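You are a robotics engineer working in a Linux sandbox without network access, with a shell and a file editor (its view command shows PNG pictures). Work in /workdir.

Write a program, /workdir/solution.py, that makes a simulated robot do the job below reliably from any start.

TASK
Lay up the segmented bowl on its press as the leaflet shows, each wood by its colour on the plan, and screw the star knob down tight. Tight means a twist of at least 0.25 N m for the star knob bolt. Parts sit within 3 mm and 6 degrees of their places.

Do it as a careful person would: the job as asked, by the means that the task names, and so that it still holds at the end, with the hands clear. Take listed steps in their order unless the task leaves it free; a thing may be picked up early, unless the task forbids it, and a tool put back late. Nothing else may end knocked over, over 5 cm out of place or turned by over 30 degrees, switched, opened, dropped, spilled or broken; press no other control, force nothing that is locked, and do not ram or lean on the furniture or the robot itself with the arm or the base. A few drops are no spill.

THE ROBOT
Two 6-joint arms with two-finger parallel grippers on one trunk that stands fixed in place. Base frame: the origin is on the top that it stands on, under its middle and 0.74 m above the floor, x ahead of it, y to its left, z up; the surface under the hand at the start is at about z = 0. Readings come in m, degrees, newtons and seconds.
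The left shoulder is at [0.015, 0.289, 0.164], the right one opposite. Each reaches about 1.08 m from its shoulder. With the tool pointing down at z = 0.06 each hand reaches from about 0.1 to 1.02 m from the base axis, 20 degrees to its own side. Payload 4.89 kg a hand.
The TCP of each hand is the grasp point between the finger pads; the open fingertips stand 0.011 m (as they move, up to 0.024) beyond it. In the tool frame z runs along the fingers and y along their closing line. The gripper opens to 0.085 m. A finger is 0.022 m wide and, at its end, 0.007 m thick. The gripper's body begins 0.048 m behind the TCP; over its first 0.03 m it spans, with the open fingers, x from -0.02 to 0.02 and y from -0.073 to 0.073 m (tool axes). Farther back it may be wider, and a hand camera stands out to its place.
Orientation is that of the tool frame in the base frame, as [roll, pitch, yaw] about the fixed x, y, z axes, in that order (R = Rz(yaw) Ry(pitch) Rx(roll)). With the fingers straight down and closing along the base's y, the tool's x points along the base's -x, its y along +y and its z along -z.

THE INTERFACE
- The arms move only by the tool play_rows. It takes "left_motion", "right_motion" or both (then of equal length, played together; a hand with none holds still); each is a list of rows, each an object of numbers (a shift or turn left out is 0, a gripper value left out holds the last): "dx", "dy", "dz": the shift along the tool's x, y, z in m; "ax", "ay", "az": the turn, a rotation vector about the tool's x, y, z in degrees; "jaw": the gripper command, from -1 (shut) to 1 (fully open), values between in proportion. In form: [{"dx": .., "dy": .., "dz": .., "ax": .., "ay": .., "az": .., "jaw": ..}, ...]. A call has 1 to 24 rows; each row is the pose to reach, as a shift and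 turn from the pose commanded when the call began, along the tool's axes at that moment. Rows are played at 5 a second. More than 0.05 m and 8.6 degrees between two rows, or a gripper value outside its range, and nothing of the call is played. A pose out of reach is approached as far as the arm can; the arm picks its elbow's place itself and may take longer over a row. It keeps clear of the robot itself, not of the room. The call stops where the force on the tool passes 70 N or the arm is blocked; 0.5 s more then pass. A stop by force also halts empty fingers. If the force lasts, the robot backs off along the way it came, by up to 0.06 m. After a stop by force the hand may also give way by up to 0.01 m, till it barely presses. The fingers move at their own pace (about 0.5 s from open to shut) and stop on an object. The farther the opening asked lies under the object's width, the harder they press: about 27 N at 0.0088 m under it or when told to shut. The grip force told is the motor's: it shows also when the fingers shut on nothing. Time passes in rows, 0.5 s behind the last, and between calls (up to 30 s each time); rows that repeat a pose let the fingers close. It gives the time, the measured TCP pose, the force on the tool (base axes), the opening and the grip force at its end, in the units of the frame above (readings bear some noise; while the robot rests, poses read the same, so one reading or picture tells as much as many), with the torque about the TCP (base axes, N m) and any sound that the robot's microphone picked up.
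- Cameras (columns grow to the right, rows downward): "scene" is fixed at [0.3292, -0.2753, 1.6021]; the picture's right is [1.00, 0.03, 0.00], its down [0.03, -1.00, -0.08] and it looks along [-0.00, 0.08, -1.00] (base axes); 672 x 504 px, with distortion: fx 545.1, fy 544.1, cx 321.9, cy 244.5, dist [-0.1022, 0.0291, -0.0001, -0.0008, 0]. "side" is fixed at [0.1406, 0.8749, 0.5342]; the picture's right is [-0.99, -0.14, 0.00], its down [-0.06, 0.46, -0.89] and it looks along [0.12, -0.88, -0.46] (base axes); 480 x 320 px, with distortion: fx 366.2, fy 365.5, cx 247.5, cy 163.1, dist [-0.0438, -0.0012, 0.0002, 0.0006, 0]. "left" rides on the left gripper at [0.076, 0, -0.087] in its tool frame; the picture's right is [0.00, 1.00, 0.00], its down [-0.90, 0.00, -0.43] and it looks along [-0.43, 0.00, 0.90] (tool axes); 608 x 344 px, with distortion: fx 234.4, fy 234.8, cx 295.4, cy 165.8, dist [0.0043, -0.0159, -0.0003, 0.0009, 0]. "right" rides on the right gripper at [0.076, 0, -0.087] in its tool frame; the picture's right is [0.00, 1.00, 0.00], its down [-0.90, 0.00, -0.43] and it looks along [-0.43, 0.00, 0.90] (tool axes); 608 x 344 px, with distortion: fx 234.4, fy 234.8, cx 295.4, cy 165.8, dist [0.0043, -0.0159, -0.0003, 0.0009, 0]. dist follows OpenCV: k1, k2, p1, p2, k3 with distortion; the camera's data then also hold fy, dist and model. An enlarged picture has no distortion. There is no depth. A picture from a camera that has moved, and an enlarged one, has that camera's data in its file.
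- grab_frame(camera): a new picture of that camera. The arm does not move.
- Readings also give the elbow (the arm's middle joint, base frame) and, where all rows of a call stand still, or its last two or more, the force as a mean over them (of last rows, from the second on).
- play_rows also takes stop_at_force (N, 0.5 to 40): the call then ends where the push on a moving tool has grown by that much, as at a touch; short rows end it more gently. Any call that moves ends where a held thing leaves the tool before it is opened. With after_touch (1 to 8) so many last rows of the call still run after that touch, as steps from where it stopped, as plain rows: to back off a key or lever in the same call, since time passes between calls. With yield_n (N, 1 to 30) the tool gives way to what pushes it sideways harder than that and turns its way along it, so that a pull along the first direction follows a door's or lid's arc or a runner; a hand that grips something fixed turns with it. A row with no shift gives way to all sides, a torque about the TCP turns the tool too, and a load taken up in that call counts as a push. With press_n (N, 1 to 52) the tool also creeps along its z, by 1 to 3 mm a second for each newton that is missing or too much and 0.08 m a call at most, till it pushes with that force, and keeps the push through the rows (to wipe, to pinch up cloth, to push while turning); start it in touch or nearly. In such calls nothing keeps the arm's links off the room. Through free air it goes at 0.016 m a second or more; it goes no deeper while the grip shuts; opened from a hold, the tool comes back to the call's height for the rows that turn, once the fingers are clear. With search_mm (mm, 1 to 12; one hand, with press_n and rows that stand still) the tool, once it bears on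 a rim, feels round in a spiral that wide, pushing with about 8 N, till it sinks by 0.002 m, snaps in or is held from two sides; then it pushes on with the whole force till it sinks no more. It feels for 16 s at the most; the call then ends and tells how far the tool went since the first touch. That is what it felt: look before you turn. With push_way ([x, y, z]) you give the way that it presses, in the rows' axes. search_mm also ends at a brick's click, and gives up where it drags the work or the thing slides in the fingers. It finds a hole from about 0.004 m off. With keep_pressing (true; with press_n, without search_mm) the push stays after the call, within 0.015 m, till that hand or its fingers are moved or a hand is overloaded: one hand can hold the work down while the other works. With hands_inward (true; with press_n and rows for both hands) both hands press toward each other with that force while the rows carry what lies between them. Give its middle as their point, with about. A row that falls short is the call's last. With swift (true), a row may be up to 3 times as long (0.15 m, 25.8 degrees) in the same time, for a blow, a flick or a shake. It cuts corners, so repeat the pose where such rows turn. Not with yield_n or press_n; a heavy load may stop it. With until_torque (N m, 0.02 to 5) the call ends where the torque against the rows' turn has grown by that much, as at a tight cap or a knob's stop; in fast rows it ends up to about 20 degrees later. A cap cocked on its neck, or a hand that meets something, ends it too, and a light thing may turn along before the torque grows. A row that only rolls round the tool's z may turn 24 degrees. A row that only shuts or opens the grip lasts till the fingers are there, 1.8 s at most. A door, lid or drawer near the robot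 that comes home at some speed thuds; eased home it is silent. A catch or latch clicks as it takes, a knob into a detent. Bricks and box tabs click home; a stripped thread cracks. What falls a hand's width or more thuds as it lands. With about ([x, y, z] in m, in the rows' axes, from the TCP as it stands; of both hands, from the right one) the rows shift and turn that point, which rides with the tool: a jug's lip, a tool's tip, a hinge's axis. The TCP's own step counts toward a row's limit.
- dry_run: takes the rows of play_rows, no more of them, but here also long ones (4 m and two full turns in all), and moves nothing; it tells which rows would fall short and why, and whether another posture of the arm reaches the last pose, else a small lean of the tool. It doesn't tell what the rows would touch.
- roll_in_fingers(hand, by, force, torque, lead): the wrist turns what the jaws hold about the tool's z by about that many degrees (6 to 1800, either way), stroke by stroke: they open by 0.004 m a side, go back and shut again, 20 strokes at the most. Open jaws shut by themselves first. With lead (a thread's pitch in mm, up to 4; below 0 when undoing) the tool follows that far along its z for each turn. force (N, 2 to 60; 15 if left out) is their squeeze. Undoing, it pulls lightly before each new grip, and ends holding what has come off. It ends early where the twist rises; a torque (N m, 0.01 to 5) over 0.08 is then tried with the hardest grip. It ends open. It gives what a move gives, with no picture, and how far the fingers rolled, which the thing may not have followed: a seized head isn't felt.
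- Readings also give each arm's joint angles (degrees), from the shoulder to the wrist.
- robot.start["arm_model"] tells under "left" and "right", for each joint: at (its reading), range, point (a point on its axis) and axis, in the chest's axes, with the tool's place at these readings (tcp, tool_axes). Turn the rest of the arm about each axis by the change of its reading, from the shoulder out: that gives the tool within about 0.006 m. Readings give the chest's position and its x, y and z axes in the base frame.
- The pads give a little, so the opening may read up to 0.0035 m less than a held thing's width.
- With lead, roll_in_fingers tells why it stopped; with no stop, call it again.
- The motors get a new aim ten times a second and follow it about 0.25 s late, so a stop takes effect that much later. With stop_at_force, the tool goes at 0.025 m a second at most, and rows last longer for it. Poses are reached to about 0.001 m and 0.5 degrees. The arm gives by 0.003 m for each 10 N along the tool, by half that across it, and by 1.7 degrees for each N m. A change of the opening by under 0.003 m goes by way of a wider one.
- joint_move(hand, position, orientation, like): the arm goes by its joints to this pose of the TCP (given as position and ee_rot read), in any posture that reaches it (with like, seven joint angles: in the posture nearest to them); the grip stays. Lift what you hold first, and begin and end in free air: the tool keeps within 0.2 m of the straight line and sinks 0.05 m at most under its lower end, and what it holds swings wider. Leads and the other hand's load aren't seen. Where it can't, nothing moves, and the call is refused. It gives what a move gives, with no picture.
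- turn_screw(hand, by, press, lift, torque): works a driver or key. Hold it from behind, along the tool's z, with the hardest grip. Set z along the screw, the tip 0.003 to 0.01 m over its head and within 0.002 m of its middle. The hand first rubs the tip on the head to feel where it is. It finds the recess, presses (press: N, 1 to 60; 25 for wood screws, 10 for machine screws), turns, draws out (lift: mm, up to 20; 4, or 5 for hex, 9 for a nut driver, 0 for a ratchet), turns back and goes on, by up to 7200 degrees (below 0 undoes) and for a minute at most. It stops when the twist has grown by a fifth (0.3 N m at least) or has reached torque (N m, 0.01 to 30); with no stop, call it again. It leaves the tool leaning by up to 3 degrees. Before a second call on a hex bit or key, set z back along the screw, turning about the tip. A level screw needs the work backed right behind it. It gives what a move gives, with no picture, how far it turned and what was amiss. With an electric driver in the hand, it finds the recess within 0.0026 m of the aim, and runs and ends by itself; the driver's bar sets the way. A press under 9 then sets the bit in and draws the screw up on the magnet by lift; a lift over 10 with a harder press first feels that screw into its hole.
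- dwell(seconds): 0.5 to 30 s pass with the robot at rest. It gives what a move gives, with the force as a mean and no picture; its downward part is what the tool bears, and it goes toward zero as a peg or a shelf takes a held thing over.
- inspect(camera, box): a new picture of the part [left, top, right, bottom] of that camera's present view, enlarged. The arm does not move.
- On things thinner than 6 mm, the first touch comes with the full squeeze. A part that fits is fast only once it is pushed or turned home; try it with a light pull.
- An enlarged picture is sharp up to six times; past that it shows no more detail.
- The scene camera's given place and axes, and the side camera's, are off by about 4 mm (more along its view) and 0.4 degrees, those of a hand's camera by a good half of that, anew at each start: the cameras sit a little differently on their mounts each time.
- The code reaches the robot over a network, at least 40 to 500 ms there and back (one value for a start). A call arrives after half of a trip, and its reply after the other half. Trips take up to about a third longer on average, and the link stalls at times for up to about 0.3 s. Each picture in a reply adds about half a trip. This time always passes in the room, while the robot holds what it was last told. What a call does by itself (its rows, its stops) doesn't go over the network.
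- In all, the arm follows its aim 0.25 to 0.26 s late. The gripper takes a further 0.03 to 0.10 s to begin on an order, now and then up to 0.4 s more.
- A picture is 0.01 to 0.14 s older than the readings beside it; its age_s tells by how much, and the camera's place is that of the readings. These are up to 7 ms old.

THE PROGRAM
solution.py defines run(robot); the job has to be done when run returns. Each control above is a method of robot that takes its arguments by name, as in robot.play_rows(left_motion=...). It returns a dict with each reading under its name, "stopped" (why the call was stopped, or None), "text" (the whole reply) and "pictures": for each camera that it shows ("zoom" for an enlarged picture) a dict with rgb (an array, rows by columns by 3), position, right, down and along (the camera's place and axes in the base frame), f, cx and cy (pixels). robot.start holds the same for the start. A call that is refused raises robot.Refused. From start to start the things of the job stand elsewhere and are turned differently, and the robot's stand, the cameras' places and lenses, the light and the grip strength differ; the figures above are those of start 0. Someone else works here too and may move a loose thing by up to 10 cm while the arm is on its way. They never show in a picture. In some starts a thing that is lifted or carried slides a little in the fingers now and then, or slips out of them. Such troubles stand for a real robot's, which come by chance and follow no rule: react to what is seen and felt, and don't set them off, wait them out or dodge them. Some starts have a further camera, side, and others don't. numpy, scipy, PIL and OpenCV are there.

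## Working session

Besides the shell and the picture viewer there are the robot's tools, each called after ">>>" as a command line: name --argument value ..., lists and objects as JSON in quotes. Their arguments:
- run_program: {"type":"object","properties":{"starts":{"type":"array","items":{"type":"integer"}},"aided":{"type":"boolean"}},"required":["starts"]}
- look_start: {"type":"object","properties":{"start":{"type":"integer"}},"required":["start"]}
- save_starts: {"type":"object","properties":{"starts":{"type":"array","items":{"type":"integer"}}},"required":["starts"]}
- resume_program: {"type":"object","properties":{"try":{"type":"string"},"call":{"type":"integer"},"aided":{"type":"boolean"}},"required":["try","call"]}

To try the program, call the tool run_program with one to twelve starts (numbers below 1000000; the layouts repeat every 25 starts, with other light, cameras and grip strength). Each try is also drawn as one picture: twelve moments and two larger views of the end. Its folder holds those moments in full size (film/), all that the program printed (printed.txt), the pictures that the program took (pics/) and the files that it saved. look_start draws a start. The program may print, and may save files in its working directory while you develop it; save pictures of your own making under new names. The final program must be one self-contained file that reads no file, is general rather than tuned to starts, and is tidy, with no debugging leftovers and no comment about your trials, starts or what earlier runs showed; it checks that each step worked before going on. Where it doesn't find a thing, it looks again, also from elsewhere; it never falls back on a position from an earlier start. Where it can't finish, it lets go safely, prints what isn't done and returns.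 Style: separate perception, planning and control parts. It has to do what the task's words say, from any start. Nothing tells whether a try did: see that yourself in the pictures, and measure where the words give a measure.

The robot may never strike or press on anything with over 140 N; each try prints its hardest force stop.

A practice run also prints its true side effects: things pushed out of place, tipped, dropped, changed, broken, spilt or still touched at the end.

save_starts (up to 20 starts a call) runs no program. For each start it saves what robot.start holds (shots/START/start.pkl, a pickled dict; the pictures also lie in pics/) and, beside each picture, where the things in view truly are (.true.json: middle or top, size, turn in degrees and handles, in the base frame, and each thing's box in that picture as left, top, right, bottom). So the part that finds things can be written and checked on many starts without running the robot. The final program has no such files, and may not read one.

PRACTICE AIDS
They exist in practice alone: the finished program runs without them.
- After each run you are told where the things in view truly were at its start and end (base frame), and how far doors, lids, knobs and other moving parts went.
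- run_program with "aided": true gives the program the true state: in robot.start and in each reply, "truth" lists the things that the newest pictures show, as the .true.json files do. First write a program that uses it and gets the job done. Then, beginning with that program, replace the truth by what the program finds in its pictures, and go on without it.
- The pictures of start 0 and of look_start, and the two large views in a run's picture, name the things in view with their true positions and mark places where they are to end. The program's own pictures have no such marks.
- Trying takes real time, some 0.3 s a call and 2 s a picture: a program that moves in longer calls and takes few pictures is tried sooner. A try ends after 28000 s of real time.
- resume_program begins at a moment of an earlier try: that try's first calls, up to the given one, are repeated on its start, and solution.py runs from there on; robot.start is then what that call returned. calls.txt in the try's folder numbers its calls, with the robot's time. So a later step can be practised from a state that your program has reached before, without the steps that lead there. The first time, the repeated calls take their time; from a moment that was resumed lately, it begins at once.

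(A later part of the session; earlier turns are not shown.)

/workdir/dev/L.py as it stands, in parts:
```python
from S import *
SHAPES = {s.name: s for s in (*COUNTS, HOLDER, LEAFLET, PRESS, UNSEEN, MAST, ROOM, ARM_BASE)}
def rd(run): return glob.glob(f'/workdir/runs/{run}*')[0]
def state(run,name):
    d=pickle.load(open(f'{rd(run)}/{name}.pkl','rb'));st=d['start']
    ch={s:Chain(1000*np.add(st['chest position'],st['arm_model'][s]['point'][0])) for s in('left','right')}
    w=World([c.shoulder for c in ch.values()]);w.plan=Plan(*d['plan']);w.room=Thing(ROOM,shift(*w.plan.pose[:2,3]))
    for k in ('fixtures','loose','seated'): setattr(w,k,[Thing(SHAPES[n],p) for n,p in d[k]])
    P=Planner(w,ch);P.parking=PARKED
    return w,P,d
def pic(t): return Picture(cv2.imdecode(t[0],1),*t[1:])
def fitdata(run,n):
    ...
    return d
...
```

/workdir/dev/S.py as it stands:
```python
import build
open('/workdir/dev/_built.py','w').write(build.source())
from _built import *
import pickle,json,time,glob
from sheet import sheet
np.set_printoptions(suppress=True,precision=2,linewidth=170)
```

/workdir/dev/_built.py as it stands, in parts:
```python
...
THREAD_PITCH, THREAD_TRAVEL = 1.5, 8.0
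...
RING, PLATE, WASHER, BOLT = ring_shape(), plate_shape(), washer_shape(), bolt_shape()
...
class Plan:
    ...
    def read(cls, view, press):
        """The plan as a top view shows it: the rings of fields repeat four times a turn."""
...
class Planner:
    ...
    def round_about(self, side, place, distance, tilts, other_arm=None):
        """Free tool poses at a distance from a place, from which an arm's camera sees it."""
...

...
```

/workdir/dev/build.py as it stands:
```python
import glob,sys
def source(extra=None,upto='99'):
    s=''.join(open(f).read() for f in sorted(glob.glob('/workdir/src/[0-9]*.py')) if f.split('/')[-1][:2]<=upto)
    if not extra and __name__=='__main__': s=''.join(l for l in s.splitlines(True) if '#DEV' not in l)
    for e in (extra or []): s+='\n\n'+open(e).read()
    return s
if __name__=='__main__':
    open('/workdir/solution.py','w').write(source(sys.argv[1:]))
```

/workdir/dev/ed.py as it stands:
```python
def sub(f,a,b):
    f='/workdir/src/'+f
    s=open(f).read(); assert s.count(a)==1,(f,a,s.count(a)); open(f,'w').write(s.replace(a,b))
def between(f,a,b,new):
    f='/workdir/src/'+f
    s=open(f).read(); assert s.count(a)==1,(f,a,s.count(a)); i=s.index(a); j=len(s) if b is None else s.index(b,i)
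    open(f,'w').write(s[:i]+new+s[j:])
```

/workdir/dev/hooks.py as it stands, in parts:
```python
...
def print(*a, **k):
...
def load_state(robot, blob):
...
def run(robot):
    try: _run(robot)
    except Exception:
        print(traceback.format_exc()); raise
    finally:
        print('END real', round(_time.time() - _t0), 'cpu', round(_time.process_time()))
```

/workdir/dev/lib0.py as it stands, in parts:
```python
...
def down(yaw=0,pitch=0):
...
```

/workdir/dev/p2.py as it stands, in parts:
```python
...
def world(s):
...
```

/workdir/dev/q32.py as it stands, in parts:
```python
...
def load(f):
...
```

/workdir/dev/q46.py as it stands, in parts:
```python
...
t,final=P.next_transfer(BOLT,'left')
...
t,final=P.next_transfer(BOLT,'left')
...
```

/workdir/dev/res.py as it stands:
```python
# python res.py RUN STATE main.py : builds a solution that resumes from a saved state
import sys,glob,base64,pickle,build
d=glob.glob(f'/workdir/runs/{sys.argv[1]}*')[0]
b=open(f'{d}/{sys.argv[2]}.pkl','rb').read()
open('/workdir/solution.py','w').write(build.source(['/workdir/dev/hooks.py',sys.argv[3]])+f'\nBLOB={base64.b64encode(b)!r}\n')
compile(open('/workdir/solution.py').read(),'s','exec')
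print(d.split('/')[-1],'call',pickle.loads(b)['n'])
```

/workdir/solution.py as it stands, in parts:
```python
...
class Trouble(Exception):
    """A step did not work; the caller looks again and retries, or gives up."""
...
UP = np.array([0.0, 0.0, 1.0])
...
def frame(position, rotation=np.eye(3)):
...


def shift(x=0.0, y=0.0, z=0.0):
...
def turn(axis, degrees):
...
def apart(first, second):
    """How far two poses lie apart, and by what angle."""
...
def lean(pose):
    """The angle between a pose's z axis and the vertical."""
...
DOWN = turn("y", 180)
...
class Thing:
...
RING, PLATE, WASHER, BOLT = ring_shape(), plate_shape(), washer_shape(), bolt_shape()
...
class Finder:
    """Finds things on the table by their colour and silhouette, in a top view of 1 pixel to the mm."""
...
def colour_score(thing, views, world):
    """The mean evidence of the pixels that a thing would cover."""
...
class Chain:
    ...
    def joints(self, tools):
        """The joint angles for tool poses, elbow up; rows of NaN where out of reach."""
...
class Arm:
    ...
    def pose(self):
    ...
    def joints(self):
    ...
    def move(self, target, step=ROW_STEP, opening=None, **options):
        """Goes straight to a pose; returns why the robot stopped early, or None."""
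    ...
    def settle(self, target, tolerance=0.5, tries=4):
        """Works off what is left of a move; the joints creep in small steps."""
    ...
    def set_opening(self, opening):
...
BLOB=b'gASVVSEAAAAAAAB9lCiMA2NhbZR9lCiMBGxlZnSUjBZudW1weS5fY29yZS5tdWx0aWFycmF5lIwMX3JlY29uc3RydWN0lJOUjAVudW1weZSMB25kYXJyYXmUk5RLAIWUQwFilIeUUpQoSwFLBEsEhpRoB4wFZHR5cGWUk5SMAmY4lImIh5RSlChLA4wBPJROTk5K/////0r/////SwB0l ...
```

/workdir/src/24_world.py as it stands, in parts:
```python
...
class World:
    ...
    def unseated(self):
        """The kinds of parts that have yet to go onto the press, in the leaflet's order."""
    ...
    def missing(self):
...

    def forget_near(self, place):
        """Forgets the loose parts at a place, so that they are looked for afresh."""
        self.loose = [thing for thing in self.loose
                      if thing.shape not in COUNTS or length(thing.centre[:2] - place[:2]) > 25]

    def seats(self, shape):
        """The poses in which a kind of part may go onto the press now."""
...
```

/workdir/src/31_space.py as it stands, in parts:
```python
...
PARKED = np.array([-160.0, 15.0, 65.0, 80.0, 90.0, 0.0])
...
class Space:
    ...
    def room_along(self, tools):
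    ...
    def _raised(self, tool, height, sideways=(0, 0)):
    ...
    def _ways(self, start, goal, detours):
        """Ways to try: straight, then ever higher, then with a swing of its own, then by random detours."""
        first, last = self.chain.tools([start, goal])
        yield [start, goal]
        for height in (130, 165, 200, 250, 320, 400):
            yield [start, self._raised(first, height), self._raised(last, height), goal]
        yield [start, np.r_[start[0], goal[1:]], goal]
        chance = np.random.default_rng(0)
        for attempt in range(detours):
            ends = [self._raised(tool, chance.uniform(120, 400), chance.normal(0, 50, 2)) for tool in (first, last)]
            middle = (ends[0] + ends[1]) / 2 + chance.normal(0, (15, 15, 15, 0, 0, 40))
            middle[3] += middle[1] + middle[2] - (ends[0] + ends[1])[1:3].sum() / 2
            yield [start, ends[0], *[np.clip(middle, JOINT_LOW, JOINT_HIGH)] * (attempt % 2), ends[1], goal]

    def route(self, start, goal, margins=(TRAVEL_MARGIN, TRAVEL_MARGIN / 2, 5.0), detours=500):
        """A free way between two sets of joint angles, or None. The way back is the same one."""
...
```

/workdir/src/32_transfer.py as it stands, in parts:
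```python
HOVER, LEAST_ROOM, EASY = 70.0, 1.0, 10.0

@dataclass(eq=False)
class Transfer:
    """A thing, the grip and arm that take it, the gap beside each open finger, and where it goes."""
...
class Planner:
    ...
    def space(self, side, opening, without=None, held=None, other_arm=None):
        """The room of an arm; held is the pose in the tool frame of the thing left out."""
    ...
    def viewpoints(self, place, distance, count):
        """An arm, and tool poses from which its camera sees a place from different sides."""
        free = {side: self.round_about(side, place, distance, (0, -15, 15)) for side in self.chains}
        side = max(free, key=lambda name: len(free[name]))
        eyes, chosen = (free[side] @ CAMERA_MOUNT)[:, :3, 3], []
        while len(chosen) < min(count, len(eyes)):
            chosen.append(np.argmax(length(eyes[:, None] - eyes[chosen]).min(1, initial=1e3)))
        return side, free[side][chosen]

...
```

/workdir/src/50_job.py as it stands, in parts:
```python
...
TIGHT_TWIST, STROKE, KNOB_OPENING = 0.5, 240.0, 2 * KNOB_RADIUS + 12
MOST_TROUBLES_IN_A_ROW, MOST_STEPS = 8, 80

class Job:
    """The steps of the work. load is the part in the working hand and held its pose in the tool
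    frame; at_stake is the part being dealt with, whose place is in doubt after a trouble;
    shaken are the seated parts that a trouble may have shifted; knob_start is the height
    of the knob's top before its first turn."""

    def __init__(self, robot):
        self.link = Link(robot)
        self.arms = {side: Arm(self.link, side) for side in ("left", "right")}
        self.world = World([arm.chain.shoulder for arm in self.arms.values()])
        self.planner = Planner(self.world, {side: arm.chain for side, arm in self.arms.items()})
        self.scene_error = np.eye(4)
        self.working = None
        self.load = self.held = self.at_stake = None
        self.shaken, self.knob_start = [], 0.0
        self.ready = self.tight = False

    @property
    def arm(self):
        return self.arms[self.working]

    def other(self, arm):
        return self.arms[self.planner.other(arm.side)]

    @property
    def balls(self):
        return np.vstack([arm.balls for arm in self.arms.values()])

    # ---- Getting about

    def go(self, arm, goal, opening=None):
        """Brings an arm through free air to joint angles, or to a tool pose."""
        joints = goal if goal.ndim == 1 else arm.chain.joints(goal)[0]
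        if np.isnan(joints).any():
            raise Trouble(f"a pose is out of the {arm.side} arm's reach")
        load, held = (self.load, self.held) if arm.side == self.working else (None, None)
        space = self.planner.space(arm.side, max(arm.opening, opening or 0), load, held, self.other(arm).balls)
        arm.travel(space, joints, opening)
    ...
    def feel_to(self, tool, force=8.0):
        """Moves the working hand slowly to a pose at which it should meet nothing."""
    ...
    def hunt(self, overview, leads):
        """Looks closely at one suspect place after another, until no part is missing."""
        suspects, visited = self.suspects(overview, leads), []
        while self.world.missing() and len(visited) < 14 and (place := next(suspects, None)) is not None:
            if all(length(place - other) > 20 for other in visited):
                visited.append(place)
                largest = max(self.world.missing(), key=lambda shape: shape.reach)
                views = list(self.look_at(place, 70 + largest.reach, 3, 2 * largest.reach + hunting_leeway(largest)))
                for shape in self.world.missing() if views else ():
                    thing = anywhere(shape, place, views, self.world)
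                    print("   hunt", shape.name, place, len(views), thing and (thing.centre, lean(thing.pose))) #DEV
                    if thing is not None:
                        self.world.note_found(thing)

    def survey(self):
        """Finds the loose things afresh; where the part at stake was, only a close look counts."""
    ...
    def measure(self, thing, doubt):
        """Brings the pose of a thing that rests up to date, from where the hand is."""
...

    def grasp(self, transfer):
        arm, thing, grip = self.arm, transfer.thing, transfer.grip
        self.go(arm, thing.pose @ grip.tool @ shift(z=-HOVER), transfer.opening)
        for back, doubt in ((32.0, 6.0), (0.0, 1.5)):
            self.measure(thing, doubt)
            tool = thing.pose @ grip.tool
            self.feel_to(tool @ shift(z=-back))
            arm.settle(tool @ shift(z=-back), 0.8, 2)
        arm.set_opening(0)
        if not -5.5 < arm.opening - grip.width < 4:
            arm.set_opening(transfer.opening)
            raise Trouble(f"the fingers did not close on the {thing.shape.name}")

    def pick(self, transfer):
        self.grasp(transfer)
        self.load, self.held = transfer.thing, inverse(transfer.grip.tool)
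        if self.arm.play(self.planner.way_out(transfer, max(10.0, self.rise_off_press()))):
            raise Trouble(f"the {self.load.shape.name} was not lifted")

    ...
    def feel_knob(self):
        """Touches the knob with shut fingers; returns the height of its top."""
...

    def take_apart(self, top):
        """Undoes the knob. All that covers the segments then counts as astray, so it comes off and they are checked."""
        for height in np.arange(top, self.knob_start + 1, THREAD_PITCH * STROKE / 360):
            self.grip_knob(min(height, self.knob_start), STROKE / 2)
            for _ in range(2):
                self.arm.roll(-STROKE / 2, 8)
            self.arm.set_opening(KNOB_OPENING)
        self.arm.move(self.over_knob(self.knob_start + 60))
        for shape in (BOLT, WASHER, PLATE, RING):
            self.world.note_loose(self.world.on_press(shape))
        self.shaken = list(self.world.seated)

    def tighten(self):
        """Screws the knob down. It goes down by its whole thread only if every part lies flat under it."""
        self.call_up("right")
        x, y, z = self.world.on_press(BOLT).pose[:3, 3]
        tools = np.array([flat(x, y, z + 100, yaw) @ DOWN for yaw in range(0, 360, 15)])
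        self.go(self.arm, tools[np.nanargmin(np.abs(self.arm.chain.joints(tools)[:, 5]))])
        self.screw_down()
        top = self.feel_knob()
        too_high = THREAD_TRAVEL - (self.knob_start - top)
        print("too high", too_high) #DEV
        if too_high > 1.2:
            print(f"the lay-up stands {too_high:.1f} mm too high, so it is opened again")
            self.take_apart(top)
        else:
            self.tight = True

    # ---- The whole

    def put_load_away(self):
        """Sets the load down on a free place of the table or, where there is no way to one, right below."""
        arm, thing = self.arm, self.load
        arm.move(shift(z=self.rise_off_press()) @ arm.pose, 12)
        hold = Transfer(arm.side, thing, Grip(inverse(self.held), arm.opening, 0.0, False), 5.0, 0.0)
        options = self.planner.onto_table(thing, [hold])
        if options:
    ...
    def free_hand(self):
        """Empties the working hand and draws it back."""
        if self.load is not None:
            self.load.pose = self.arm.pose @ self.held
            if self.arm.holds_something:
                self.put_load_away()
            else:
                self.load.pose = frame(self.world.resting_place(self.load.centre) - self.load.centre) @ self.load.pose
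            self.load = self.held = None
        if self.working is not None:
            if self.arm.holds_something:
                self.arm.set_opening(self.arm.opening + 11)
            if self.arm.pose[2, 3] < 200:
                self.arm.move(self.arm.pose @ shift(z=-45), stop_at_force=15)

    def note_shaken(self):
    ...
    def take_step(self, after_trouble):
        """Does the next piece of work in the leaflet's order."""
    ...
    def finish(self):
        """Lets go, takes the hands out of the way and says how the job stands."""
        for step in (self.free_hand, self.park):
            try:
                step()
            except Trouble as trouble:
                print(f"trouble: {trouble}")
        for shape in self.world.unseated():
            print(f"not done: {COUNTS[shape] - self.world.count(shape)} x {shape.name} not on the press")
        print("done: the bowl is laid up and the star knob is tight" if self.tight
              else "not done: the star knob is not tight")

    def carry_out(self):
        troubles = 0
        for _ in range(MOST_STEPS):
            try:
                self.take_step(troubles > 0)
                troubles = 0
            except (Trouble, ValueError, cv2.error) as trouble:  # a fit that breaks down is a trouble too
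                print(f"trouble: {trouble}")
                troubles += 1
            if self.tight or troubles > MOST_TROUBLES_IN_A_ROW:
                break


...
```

```bash
cd /workdir/dev; cat > q47.py <<'E'
from L import *
w,P,d=state('030_start165','state0532')
w.loose=[t for t in w.loose if t.shape is not WASHER]
for place in [(192,-486,14),(170,-420,14),(150,-330,14),(160,330,14),(100,0,14),(60,80,14),(560,-20,14),(590,300,14),(720,-450,14),(300,-690,14),(300,540,14)]:
  out=[]
  for dist,tilts in ((88,(0,-15,15)),(88,(-30,30)),(140,(0,-15,15)),(140,(-30,30)),(200,(0,-15,15,-30,30))):
    out.append([len(P.round_about(s,np.array(place,float),dist,tilts)) for s in ('left','right')])
  print(place,out)
E
OMP_NUM_THREADS=1 python q47.py; grep -n "def frame_round" -A16 ../src/20_picture.py
```

```text
(192, -486, 14) [[0, 0], [3, 15], [4, 7], [6, 17], [10, 36]]
(170, -420, 14) [[0, 0], [1, 0], [4, 0], [10, 14], [22, 19]]
(150, -330, 14) [[5, 0], [7, 6], [9, 0], [17, 16], [40, 31]]
(160, 330, 14) [[0, 6], [12, 17], [0, 17], [16, 19], [35, 44]]
(100, 0, 14) [[2, 2], [14, 14], [38, 38], [24, 24], [81, 81]]
(60, 80, 14) [[14, 7], [6, 15], [35, 17], [14, 20], [69, 69]]
(560, -20, 14) [[65, 65], [29, 29], [68, 68], [35, 35], [101, 103]]
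(590, 300, 14) [[55, 43], [23, 17], [67, 23], [23, 19], [95, 36]]
(720, -450, 14) [[0, 48], [0, 25], [0, 48], [0, 25], [3, 69]]
(300, -690, 14) [[0, 68], [0, 34], [0, 68], [0, 36], [0, 102]]
(300, 540, 14) [[52, 0], [9, 7], [53, 2], [19, 7], [78, 11]]
61:    def frame_round(self, points, border):
62-        """The box [left, top, right, bottom] in this view that holds the points with a border."""
63-        pixels, border = self.project(points), border * self.pixels_per_mm(np.mean(points, 0))
64-        low = np.clip(pixels.min(0) - border, 0, self.size - 60)
65-        return np.r_[low, np.clip(pixels.max(0) + border, low + 60, self.size)]
66-
67-
68-def top_view(pictures, x_range, y_range, scale):
69-    """Pictures from one place, redrawn as one view straight down, scale pixels to the mm of table.
70-
71-    What none of them shows is black.
72-    """
73-    eye = pictures[0].eye
74-    size = int((x_range[1] - x_range[0]) * scale), int((y_range[1] - y_range[0]) * scale)
75-    view = Picture(np.zeros((size[1], size[0], 3), np.uint8), frame(eye, np.diag([1.0, -1, -1])), scale * eye[2],
76-                   (scale * (eye[0] - x_range[0]), scale * (y_range[1] - eye[1])))
77-    points = view.on_level(view.pixels, 0.0)
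```

```bash
cd /workdir/dev; cat > e.py <<'E'
from ed import *
sub('32_transfer.py','''        """An arm, and tool poses from which its camera sees a place from different sides."""
        free = {side: self.round_about(side, place, distance, (0, -15, 15)) for side in self.chains}
        side = max(free, key=lambda name: len(free[name]))
''','''        """An arm, and tool poses from which its camera sees a place from different sides; farther off if cramped."""
        for farther, tilt in ((0, 15), (50, 30), (110, 30)):
            free = {side: self.round_about(side, place, distance + farther, sorted(range(-tilt, tilt + 1, 15), key=abs))
                    for side in self.chains}
            side = max(free, key=lambda name: len(free[name]))
            if len(free[side]) >= 4 * count:
                break
''')
sub('31_space.py','''        """Ways to try: straight, then ever higher, then with a swing of its own, then by random detours."""
        first, last = self.chain.tools([start, goal])
        yield [start, goal]
        for height in (130, 165, 200, 250, 320, 400):
            yield [start, self._raised(first, height), self._raised(last, height), goal]
''','''        """Ways to try: straight, ever higher, the same with the hand upright, a swing of its own, random detours."""
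        first, last = self.chain.tools([start, goal])
        yield [start, goal]
        for tools in ((first, last), (upright(first), upright(last))):
            for height in (130, 165, 200, 250, 320, 400):
                yield [start, *(self._raised(tool, height) for tool in tools), goal]
''')
sub('31_space.py','''@dataclass
class Space:''','''def upright(tool):
    """A tool pose, turned by the shortest way so that the fingers point down."""
    return frame(tool[:3, 3], Rotation.align_vectors([-UP], [tool[:3, 2]])[0].as_matrix() @ tool[:3, :3])


@dataclass
class Space:''')
sub('50_job.py','''    def grasp(self, transfer):
        arm, thing, grip = self.arm, transfer.thing, transfer.grip
        self.go(arm, thing.pose @ grip.tool @ shift(z=-HOVER), transfer.opening)
        for back, doubt in ((32.0, 6.0), (0.0, 1.5)):
            self.measure(thing, doubt)
            tool = thing.pose @ grip.tool
            self.feel_to(tool @ shift(z=-back))
            arm.settle(tool @ shift(z=-back), 0.8, 2)
        arm.set_opening(0)
''','''    def grasp(self, transfer, first_doubt=6.0):
        """Closes the fingers on a thing, which is measured twice on the way to it."""
        arm, thing, grip = self.arm, transfer.thing, transfer.grip
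        self.go(arm, thing.pose @ grip.tool @ shift(z=-HOVER), transfer.opening)
        for back, doubt in ((32.0, first_doubt), (0.0, 1.5)):
            self.measure(thing, doubt)
            tool = thing.pose @ grip.tool @ shift(z=-back)
            self.feel_to(tool)
            arm.settle(tool, 0.8, 2)
        if apart(arm.pose, tool)[0] > 2.5:
            raise Trouble(f"the {arm.side} hand does not quite get to the {thing.shape.name}")
        arm.set_opening(0)
''')
sub('50_job.py','''            self.grasp(transfer)
            tool = step''','''            self.grasp(transfer, 12.0)
            tool = step''')
sub('50_job.py','''            if self.arm.pose[2, 3] < 200:
                self.arm.move(self.arm.pose @ shift(z=-45), stop_at_force=15)
''','''            tools = np.array([self.arm.pose, self.arm.pose @ shift(z=-45)])
            here, behind = self.planner.space(self.working, self.arm.opening).room_along(tools)
            if self.arm.pose[2, 3] < 200 and behind > min(here, 1.0):
                self.arm.move(tools[1], stop_at_force=15)
''')
sub('50_job.py','MOST_TROUBLES_IN_A_ROW, MOST_STEPS = 8, 80','MOST_TROUBLES_IN_A_ROW, MOST_STEPS = 10, 90')
E
python e.py; python build.py; awk 'length>120' ../solution.py; OMP_NUM_THREADS=1 python q46.py | grep -v "^  \|^\[("; cat > q47.py <<'E'
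from L import *
w,P,d=state('030_start165','state0532')
w.loose=[t for t in w.loose if t.shape is not WASHER]
for place in [(192,-486,14),(170,-420,14),(150,-330,14),(160,330,14),(100,0,14),(60,80,14)]:
    s,T=P.viewpoints(np.array(place,float),88,3)
    print(place,s,[(t[:3,3].round(),round(lean(t@DOWN))) for t in T],[P.space(s,85).route(PARKED,j) is not None for j in P.chains[s].joints(T)])
E
OMP_NUM_THREADS=1 python q47.py
```

```text
left True 5.769972951962746 50.01390661547363
0 [ 122.9  -196.91   76.27] [ 88.28  37.95  89.14 109.01 137.47 -66.1 ] [5.09] 4 0.3
45 [  90.03 -207.34  105.19] [ 91.06  37.45  84.11 100.66 136.54 -62.25] [2.03] 4 0.3
90 [  57.17 -217.78  134.11] [ 93.73  37.64  78.26  92.43 135.53 -58.69] [1.74] 4 0.3
135 [  24.31 -228.21  163.02] [ 96.29  38.55  71.5   84.27 134.46 -55.4 ] [1.64] 4 0.2
180 [  -8.55 -238.65  191.94] [ 98.73  40.25  63.66  76.03 133.36 -52.38] [-12.12] 4 0.2
225 [ -41.41 -249.08  220.86] [101.05  42.88  54.37  67.49 132.24 -49.61] [-23.54] 4 0.2
(192, -486, 14) right [(array([ 210., -517.,  147.]), 15), (array([ 241., -437.,  134.]), 30), (array([ 241., -437.,  134.]), 30)] [True, True, True]
(170, -420, 14) left [(array([ 206., -420.,  147.]), 15), (array([ 205., -360.,  134.]), 30), (array([ 204., -360.,  134.]), 30)] [True, True, True]
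(150, -330, 14) left [(array([ 186., -330.,  147.]), 15), (array([ 132., -263.,  134.]), 30), (array([ 150., -261.,  134.]), 30)] [True, True, True]
(160, 330, 14) right [(array([151., 296., 147.]), 15), (array([227., 348., 134.]), 30), (array([209., 281., 134.]), 30)] [True, True, True]
(100, 0, 14) left [(array([100.,  -0., 152.]), 0), (array([160.,  35., 134.]), 30), (array([149., -49., 134.]), 30)] [True, True, True]
(60, 80, 14) left [(array([ 60.,  80., 102.]), 0), (array([ 60., 103.,  99.]), 15), (array([76., 96., 99.]), 15)] [True, True, True]
```

```bash
cd /workdir/dev; cat > e.py <<'E'
from ed import *
sub('50_job.py','behind > min(here, 1.0)','behind > min(here - 5, 0)')
E
python e.py; cat > t10.py <<'E'
LIMIT = 4000
def run(robot):
    try:
        job = load_state(robot, BLOB)
        global THREAD_TRAVEL
        _take, _feel, n = Job.take_apart, Job.feel_knob, [0]
        def feel(self):
            n[0] += 1
            top = _feel(self)
            if n[0] == 2: self.knob_start -= 1.5
            return top
        def take(self, top):
            self.knob_start += 1.5
            _take(self, top)
        Job.feel_knob, Job.take_apart = feel, take
        job.at_stake = job.world.loose[[t.shape for t in job.world.loose].index(WASHER)]
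        job.survey()
        job.carry_out(); job.finish()
    except Exception: print(traceback.format_exc())
    print('END real', round(_time.time() - _t0), 'cpu', round(_time.process_time()))
E
python res.py 030_start165 state0532 t10.py
```

```text
030_start165 call 532
```

>>> resume_program --try "030_start165" --call 532

```text
start 165: the program ran to its end; ended at 4016 s after 814 calls; force stops 0; side effects: none; picture: runs/032_start165/film.png
truly, at the start (base frame, m): short cream segment middle [0.209, -0.074, 0.016], turned 114.0 degrees; short brown segment middle [0.268, 0.203, 0.016], turned -84.0 degrees; short cream segment middle [0.162, 0.3, 0.016], turned 44.0 degrees; short brown segment middle [0.327, 0.158, 0.016], turned -77.0 degrees; short cream segment middle [0.067, 0.093, 0.016], turned -160.0 degrees; short brown segment middle [0.379, 0.045, 0.016], turned -112.0 degrees; short cream segment middle [0.28, 0.06, 0.016], turned -69.0 degrees; short brown segment middle [0.312, 0.37, 0.016], turned -70.0 degrees; long red segment middle [0.525, -0.059, 0.016], turned -62.0 degrees; long cream segment middle [0.512, 0.16, 0.011], turned -75.0 degrees; long red segment middle [0.43, 0.275, 0.016], turned 78.0 degrees; long cream segment middle [0.37, 0.245, 0.011], turned -102.0 degrees; long red segment middle [0.579, 0.09, 0.016], turned 103.0 degrees; long cream segment middle [0.441, 0.136, 0.011], turned -91.0 degrees; long red segment middle [0.471, 0.041, 0.016], turned -76.0 degrees; long cream segment middle [0.448, 0.385, 0.011], turned -105.0 degrees
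truly, at the end (base frame, m): short cream segment middle [0.322, -0.15, 0.047], turned 89.0 degrees; short brown segment middle [0.442, -0.076, 0.032], turned -31.0 degrees; short cream segment middle [0.38, -0.092, 0.048], turned 1.0 degrees; short brown segment middle [0.339, -0.109, 0.048], turned 44.0 degrees; long red segment middle [0.48, 0.032, 0.026], turned 25.0 degrees; long cream segment middle [0.353, -0.085, 0.065], turned 23.0 degrees; long red segment middle [0.315, -0.123, 0.07], turned 67.0 degrees; long cream segment middle [0.316, -0.176, 0.066], turned 112.0 degrees; brown rim ring middle [0.42, -0.186, 0.074], turned -176.0 degrees; round press plate middle [0.422, -0.185, 0.092], turned 11.0 degrees; thick washer middle [0.425, -0.185, 0.112], turned 16.0 degrees; star knob bolt middle [0.423, -0.185, 0.096], turned -84.0 degrees; leaflet middle [0.723, 0.068, 0.133], turned -90.0 degrees
```

```bash
cd /workdir; cd dev; python build.py; cd ..; grep -vE "^\s+(fit|hunt|survey)" runs/032_start165/log.txt | cut -c1-210 | head -70
```

```text
   [533 t=820.3] dwell [] {'seconds': 0.5} -> 
-- transfer_next after call 553 t=858.5 real=39 cpu=14
== washer left True [ 193.16 -485.46    0.38] 6.0 11.3 15 32
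trouble: the fingers did not close on the washer
-- free_hand after call 569 t=910.5 real=66 cpu=20
-- transfer_next after call 591 t=961.2 real=104 cpu=33
== washer left False [ 185.51 -491.09    0.8 ] 6.0 8.7 30 32
   [609 t=1016.6] play_rows [2] {'stop_at_force': 4} -> stopped in row 2 (left hand): FORCE
-- transfer_next after call 611 t=1019.0 real=134 cpu=38
== washer left True [ 242.17 -479.52    1.72] 6.0 8.5 15 32
lowered [-0.88 -0.23  0.48  0.31  0.19 -0.1 ]
SEATED [-1.28 -0.57  0.48 -0.04  0.06 -0.1 ]
seated: washer, 1.5 mm and 0.1 degrees from its place
-- transfer_next after call 633 t=1047.4 real=163 cpu=40
== star knob bolt left False [ 237.94 -282.4    21.8 ] 6.0 7.6 20 9.5
   [645 t=1074.8] play_rows [2] {'stop_at_force': 4} -> stopped in row 2 (left hand): FORCE
-- transfer_next after call 647 t=1077.3 real=187 cpu=47
== star knob bolt left True [ 278.16 -508.54   22.7 ] 6.0 7.5 28 52.6
   [679 t=1150.1] play_rows [3] {'stop_at_force': 10} -> stopped in row 3 (left hand): FORCE
lowered [ 0.44 -0.4   7.41 -0.05 -0.6  -0.05]
-- tighten after call 681 t=1152.5 real=257 cpu=53
   [691 t=1187.3] play_rows [1] {'stop_at_force': 4} -> stopped in row 1 (right hand): FORCE
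knob gap 6.126548394868109
   [755 t=1318.8] play_rows [15] {'until_torque': 0.2} -> stopped in row 12 (right hand): the torque grew by the amount asked; the commanded pose is now the measured one
twists [0.32 0.38 0.49 0.34 0.5  0.5  0.53 0.48 0.31 0.31 0.31 0.11 0.12 0.49 0.64 0.61 0.53 0.74]
tightened: star knob, by 1917 degrees to a twist of 0.60 N m
   [777 t=1342.5] play_rows [1] {'stop_at_force': 4} -> stopped in row 1 (right hand): FORCE
knob gap -1.8734516051318906
too high 1.5
the lay-up stands 1.5 mm too high, so it is opened again
-- transfer_next after call 857 t=1497.3 real=566 cpu=54
== star knob bolt right False [ 380.39 -150.46  134.99] 6.0 5.3 31 52.6
trouble: the star knob bolt is not where it was
-- free_hand after call 860 t=1506.2 real=573 cpu=58
-- transfer_next after call 1007 t=2274.0 real=1912 cpu=1101
== pressure plate right False [ 379.91 -149.6    81.13] 6.0 2.4 0 50
trouble: the fingers did not close on the pressure plate
-- free_hand after call 1023 t=2344.6 real=1950 cpu=1106
a long cream segment is no longer seen on its seat
Traceback (most recent call last):
  File "solution.py", line 2576, in run
    job.carry_out(); job.finish()
    ~~~~~~~~~~~~~^^
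  File "solution.py", line 2435, in carry_out
    self.take_step(troubles > 0)
    ~~~~~~~~~~~~~~^^^^^^^^^^^^^^
  File "solution.py", line 2413, in take_step
    self.check_shaken()
    ~~~~~~~~~~~~~~~~~^^
  File "solution.py", line 2096, in check_shaken
    self.survey()
    ~~~~~~~~~~~^^
  File "solution.py", line 2083, in survey
    self.hunt(overview, leads)
    ~~~~~~~~~^^^^^^^^^^^^^^^^^
  File "solution.py", line 2066, in hunt
    views = list(self.look_at(place, 70 + largest.reach, 3, 2 * largest.reach + hunting_leeway(largest)))
  File "solution.py", line 2047, in look_at
    self.call_up(side)
    ~~~~~~~~~~~~^^^^^^
  File "solution.py", line 1994, in call_up
    self.park()
    ~~~~~~~~~^^
  File "solution.py", line 1988, in park
    self.go(arm, self.planner.parking)
    ~~~~~~~^^^^^^^^^^^^^^^^^^^^^^^^^^^
  File "solution.py", line 1968, in go
    arm.travel(space, joints, opening)
    ~~~~~~~~~~^^^^^^^^^^^^^^^^^^^^^^^^
  File "solution.py", line 1871, in travel
```

View /workdir/runs/032_start165/film.png

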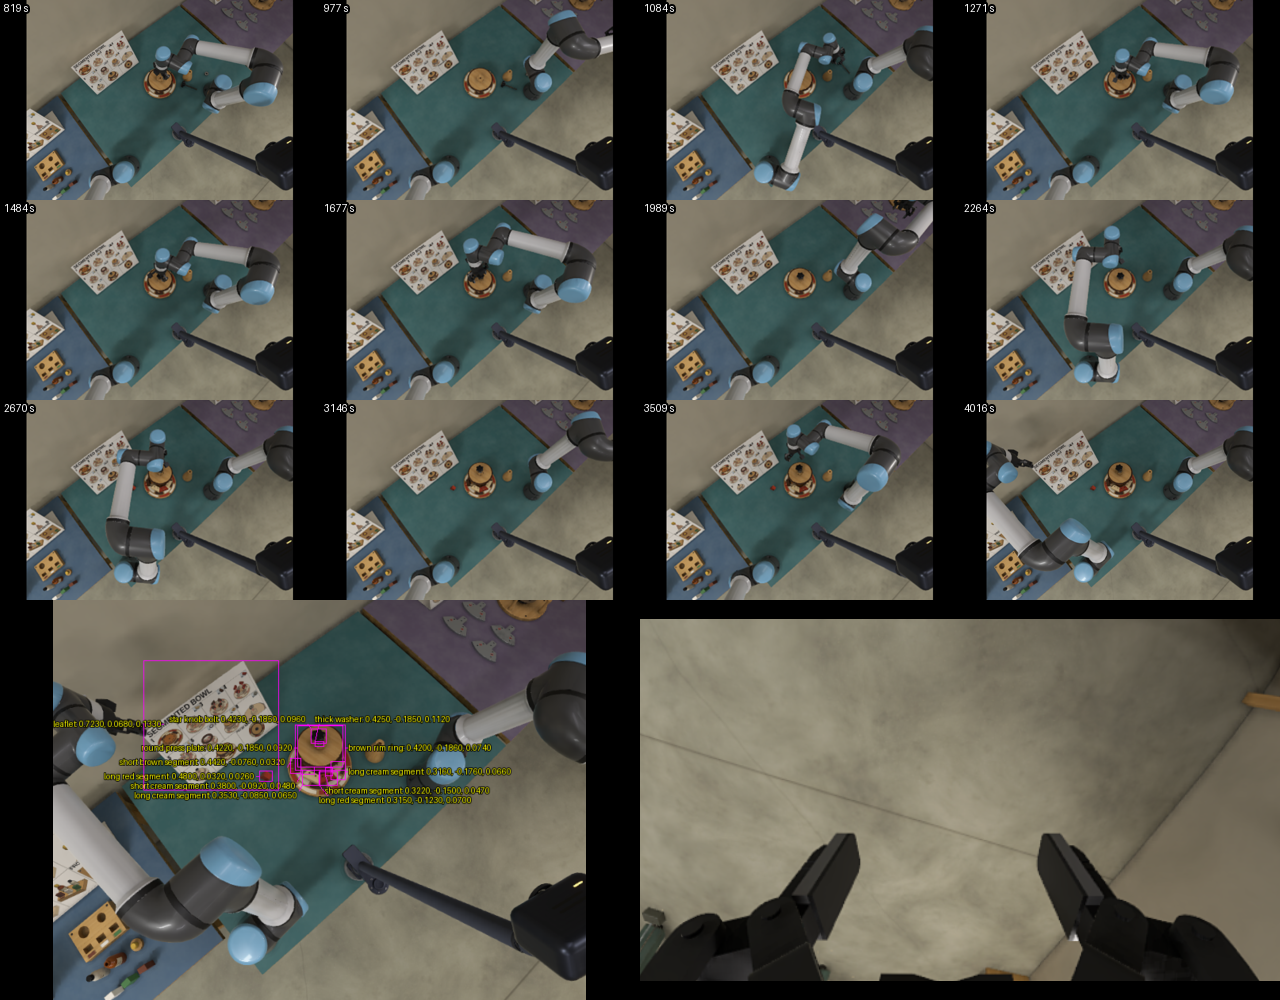

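```bash
cd /workdir; awk '/opened again/{f=1} f' runs/032_start165/log.txt | cut -c1-190 | head -24; cd dev; python - <<'E'
import cv2,numpy as np,re
L=open('/workdir/runs/032_start165/log.txt').read().split('opened again')[1]
n=[int(x) for x in re.findall(r'fit(\d+) call',L)][:3]
a=[cv2.imread(f'/workdir/runs/032_start165/fit{k:03d}.jpg') for k in n]
h=max(i.shape[0] for i in a)
a=[np.pad(i,((0,h-i.shape[0]),(0,0),(0,0))) for i in a]
cv2.imwrite('a.png',cv2.resize(np.hstack(a),None,fx=.75,fy=.75))
E
```

```text
the lay-up stands 1.5 mm too high, so it is opened again
-- transfer_next after call 857 t=1497.3 real=566 cpu=54
== star knob bolt right False [ 380.39 -150.46  134.99] 6.0 5.3 31 52.6
   fit20 call860 star knob bolt sup 0.34 SEARCHED(0.34) REJECTED moved [-2.37 -0.12  0.35  0.02  0.06  0.01] at [ 378.02 -150.58  135.31]
trouble: the star knob bolt is not where it was
-- free_hand after call 860 t=1506.2 real=573 cpu=58
   survey 872 missing ['star knob bolt'] low []
   fit21 call882 rim ring sup 0.54 ANYWHERE REJECTED moved [ -57.2    23.7   -31.66    0.07    7.6  -139.19] at [ 382.62 -149.33   58.34]
   hunt rim ring [ 439.82 -173.03   90.  ] 3 None
   fit22 call882 pressure plate sup 0.39 ANYWHERE REJECTED moved [-53.67  27.96 -10.51  -4.5   12.16  20.33] at [ 386.15 -145.07   79.49]
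   hunt pressure plate [ 439.82 -173.03   90.  ] 3 None
   fit23 call882 washer sup 0.17 ANYWHERE REJECTED moved [ 13.21   2.7   -6.27 -80.14  12.05 143.91] at [ 453.03 -170.34   83.73]
   hunt washer [ 439.82 -173.03   90.  ] 3 None
   fit24 call882 star knob bolt sup 0.44 ANYWHERE REJECTED moved [-64.63  18.    43.46 -12.11  28.37  42.66] at [ 375.19 -155.04  133.46]
   hunt star knob bolt [ 439.82 -173.03   90.  ] 3 None
   fit25 call897 rim ring sup 0.42 ANYWHERE REJECTED moved [ 23.36  58.92 -34.41  -7.67  -1.84  40.61] at [ 369.77 -152.03   55.59]
   hunt rim ring [ 346.41 -210.95   90.  ] 3 None
   fit26 call897 pressure plate sup 0.66 ANYWHERE moved [33.5  61.35 -8.87 -0.02 -0.11 39.18] at [ 379.91 -149.6    81.13]
   hunt pressure plate [ 346.41 -210.95   90.  ] 3 (array([ 379.88, -149.61,   99.38]), 0.10703440771614227)
   fit27 call897 washer sup 0.87 ANYWHERE REJECTED moved [ 23.67 -20.4  -51.99  82.71  58.85 -83.1 ] at [ 370.08 -231.35   38.01]
   hunt washer [ 346.41 -210.95   90.  ] 3 None
   fit28 call897 star knob bolt sup 0.34 ANYWHERE REJECTED moved [ 24.85  56.56  39.41 -12.75  31.24  40.48] at [ 371.27 -154.39  129.41]
   hunt star knob bolt [ 346.41 -210.95   90.  ] 3 None
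   fit29 call906 rim ring sup 0.46 ANYWHERE REJECTED moved [  74.14  -34.62  -69.86   -9.63    7.63 -162.4 ] at [ 384.49 -148.46   20.14]
```

View /workdir/dev/a.png

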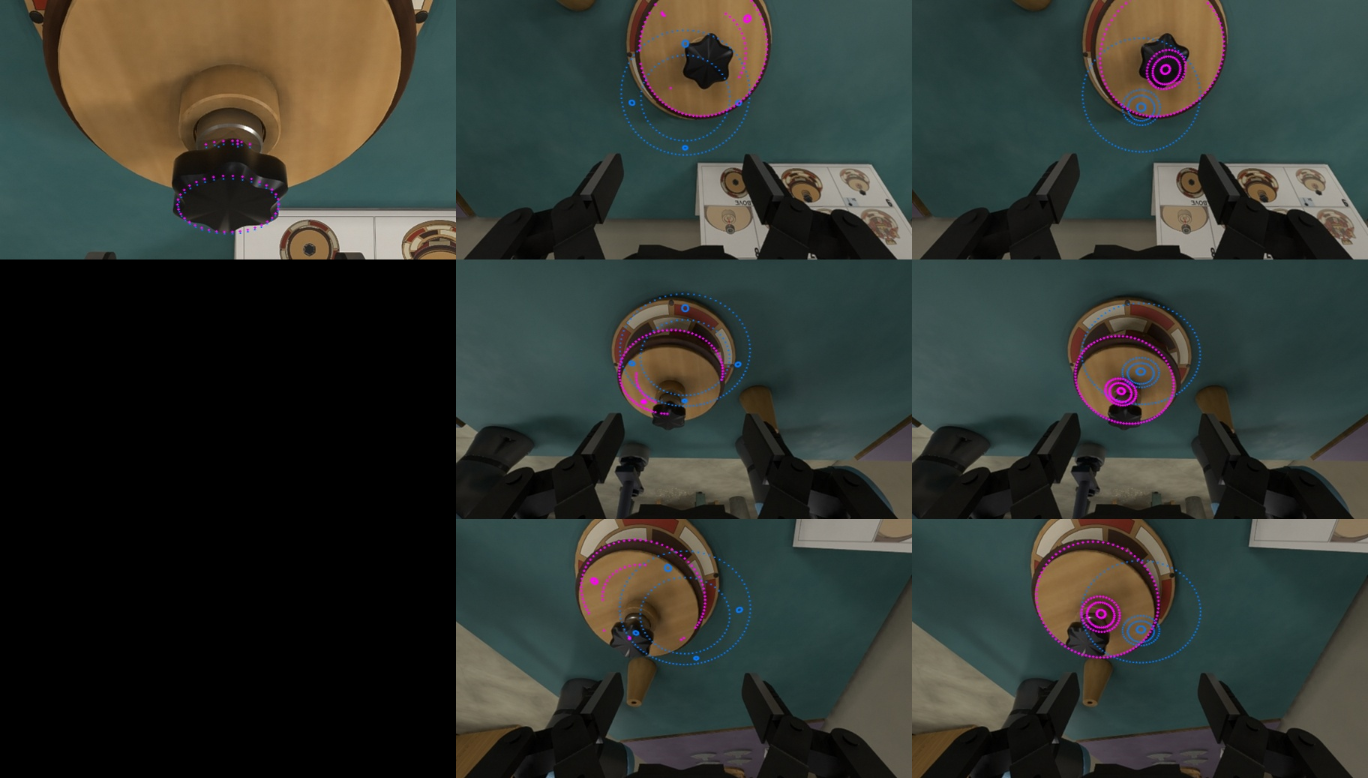

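```bash
cd /workdir/dev; cat > e.py <<'E'
from ed import *
between('50_job.py','    def take_apart(self, top):','    def tighten(self):','')
between('50_job.py','''        top = self.feel_knob()
        too_high''','''    # ---- The whole''','''        top = self.feel_knob()
        self.tight, self.shortfall = True, THREAD_TRAVEL - (self.knob_start - top)
        print("too high", self.shortfall) #DEV

''')
sub('50_job.py','''    shaken are the seated parts that a trouble may have shifted; knob_start is the height
    of the knob's top before its first turn."""''','''    shaken are the seated parts that a trouble may have shifted; knob_start is the height of the
    knob's top before its first turn, and shortfall is how much of its travel it did not go down."""''')
sub('50_job.py','self.shaken, self.knob_start = [], 0.0','self.shaken, self.knob_start, self.shortfall = [], 0.0, 0.0')
sub('50_job.py','''        print("done: the bowl is laid up and the star knob is tight" if self.tight
              else "not done: the star knob is not tight")
''','''        if not self.tight:
            print("not done: the star knob is not tight")
        elif self.shortfall > 1.2:
            print(f"not done: the star knob is tight, but the lay-up stands {self.shortfall:.1f} mm too high")
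        else:
            print("done: the bowl is laid up and the star knob is tight")
''')
sub('50_job.py','MOST_TROUBLES_IN_A_ROW, MOST_STEPS = 10, 90','MOST_TROUBLES_IN_A_ROW, MOST_SECONDS = 10, 3300')
between('50_job.py','''    def carry_out(self):''','''def run(robot)''','''    def carry_out(self):
        troubles = 0
        while not self.tight and troubles <= MOST_TROUBLES_IN_A_ROW and self.has_time:
            try:
                self.take_step(troubles > 0)
                troubles = 0
            except (Trouble, ValueError, cv2.error) as trouble:  # a fit that breaks down is a trouble too
                print(f"trouble: {trouble}")
                troubles += 1


''')
sub('50_job.py','''    # ---- Getting about
''','''    @property
    def has_time(self):
        return self.link.reading["time_s"] < MOST_SECONDS

    # ---- Getting about
''')
sub('50_job.py','''        while self.world.missing() and len(visited) < 14 and (place := next(suspects, None)) is not None:
''','''        while (self.world.missing() and self.has_time and len(visited) < 14
               and (place := next(suspects, None)) is not None):
''')
sub('50_job.py','''        self.hunt(overview, leads)

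''','''        self.hunt(overview, leads)
        self.world.find_standing_bolt(overview)

''')
sub('24_world.py','''    def forget_near(self, place):''','''    def find_standing_bolt(self, view):
        """A missing bolt may have slid into its hole. Only its knob shows then, which is known by its colour."""
        if self.missing() == self.unseated() == [BOLT]:
            bolt = Thing(BOLT, shift(z=THREAD_TRAVEL) @ self.seats(BOLT)[0])
            if colour_score(bolt, [view], self) > 0.2:
                self.seated.append(bolt)

    def forget_near(self, place):''')
E
python e.py; python build.py; awk 'length>120' ../solution.py; cat > q48.py <<'E'
from L import *
for run,st,n in (('032_start165','state0681',872),('030_start126','state0521',535),('030_start148','state0638',650),('030_start103','state0590',603),('030_start123',None,None)):
    if st is None: continue
    w,P,d=state(run,st)
    w.loose=[t for t in w.loose if t.shape is not BOLT]; w.seated=[t for t in w.seated if t.shape is not BOLT]
    p,b=survey(run,n)
    t=pickle.load(open(f'{rd(run)}/survey{n:04d}.pkl','rb'))
    Finder(p,b,w.robot,8,w.bench)
    bolt=Thing(BOLT, shift(z=THREAD_TRAVEL) @ w.seats(BOLT)[0])
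    print(run,[s.name for s in w.missing()],[s.name for s in w.unseated()],colour_score(bolt,[(p,b)],w))
    w.find_standing_bolt((p,b)); print(w.unseated()==[])
E
OMP_NUM_THREADS=1 python q48.py; grep -n "table_tint" ../src/2*.py
```

```text
032_start165 ['star knob bolt'] ['star knob bolt'] 0.24318458391450679
True
030_start126 ['star knob bolt'] ['star knob bolt'] -0.6589045334316705
False
030_start148 ['star knob bolt'] ['star knob bolt'] -0.6587441307204431
False
030_start103 ['star knob bolt'] ['star knob bolt'] -0.6338650754039759
False
../src/20_picture.py:10:    table_tint is how its camera sees the bare table, once that is known.
../src/20_picture.py:13:    def __init__(self, rgb, pose, focal, centre, table_tint=None):
../src/20_picture.py:16:        self.table_tint = table_tint
../src/20_picture.py:24:    def placed(self, pose, table_tint=None):
../src/20_picture.py:25:        return Picture(self.rgb, pose, self.focal, self.centre, self.table_tint if table_tint is None else table_tint)
../src/22_finder.py:17:    tints, weights = picture.tints - picture.table_tint, np.array([1, 1, 0.15], np.float32)
../src/22_finder.py:74:        view.table_tint = np.median(view.tints[table & ~robot], 0)
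../src/24_world.py:103:    def table_tint(self, views):
```

```bash
cd /workdir/dev; cat > e.py <<'E'
from ed import *
sub('24_world.py','colour_score(bolt, [view], self) > 0.2','colour_score(bolt, [view], self) > -0.2')
E
python e.py; python build.py; cd ..; python - <<'E'
import ast,re,collections
s=open('/workdir/solution.py').read(); t=ast.parse(s)
words=collections.Counter(re.findall(r'[A-Za-z_]\w*',s))
defs=[n.name for n in ast.walk(t) if isinstance(n,(ast.FunctionDef,ast.ClassDef))]
defs+=[x.id for n in t.body if isinstance(n,ast.Assign) for tt in n.targets for x in ast.walk(tt) if isinstance(x,ast.Name)]
defs+=[(a.asname or a.name) for n in t.body if isinstance(n,(ast.Import,ast.ImportFrom)) for a in n.names]
print('unused',[d for d in defs if words[d]<2])
import builtins
stored={n.id for n in ast.walk(t) if isinstance(n,ast.Name) and isinstance(n.ctx,ast.Store)}|set(defs)|{a.arg for n in ast.walk(t) if isinstance(n,ast.arguments) for a in n.args+n.kwonlyargs+[x for x in (n.vararg,n.kwarg) if x]}|set(dir(builtins))|{n.name for n in ast.walk(t) if isinstance(n,ast.ExceptHandler)}
print('undefined',{n.id for n in ast.walk(t) if isinstance(n,ast.Name)}-stored)
print(len(s.splitlines()), 'DEV' in s, 'open(' in s)
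E
head -32 solution.py; grep -n "def tighten" -A14 solution.py; cp solution.py dev/final_033.py
```

```text
unused ['__post_init__']
undefined set()
2438 False False
"""Lay up the segmented bowl on its press and screw the star knob down tight.

The order is the leaflet's: short cream, short brown, long red and long cream segments, each
at a field of its colour on the plan, then rim ring, pressure plate, washer and bolt.

The file has six parts: geometry, models, perception, planning, control and the job.
Lengths are in millimetres, angles in degrees and poses are 4 x 4 matrices; only the class
Link speaks to the robot, in the robot's units.
"""

import contextlib
import itertools
import math
from dataclasses import dataclass, field, replace
from functools import cached_property

import cv2
import numpy as np
from scipy.optimize import least_squares
from scipy.spatial.transform import Rotation


class Trouble(Exception):
    """A step did not work; the caller looks again and retries, or gives up."""


# ======================================================================================
# Geometry
# ======================================================================================

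UP = np.array([0.0, 0.0, 1.0])

2342:    def tighten(self):
2343-        """Screws the knob down. It goes down by its whole thread only if every part lies flat under it."""
2344-        self.call_up("right")
2345-        x, y, z = self.world.on_press(BOLT).pose[:3, 3]
2346-        tools = np.array([flat(x, y, z + 100, yaw) @ DOWN for yaw in range(0, 360, 15)])
2347-        self.go(self.arm, tools[np.nanargmin(np.abs(self.arm.chain.joints(tools)[:, 5]))])
2348-        self.screw_down()
2349-        top = self.feel_knob()
2350-        self.tight, self.shortfall = True, THREAD_TRAVEL - (self.knob_start - top)
2351-
2352-    # ---- The whole
2353-
2354-    def put_load_away(self):
2355-        """Sets the load down on a free place of the table or, where there is no way to one, right below."""
2356-        arm, thing = self.arm, self.load
```

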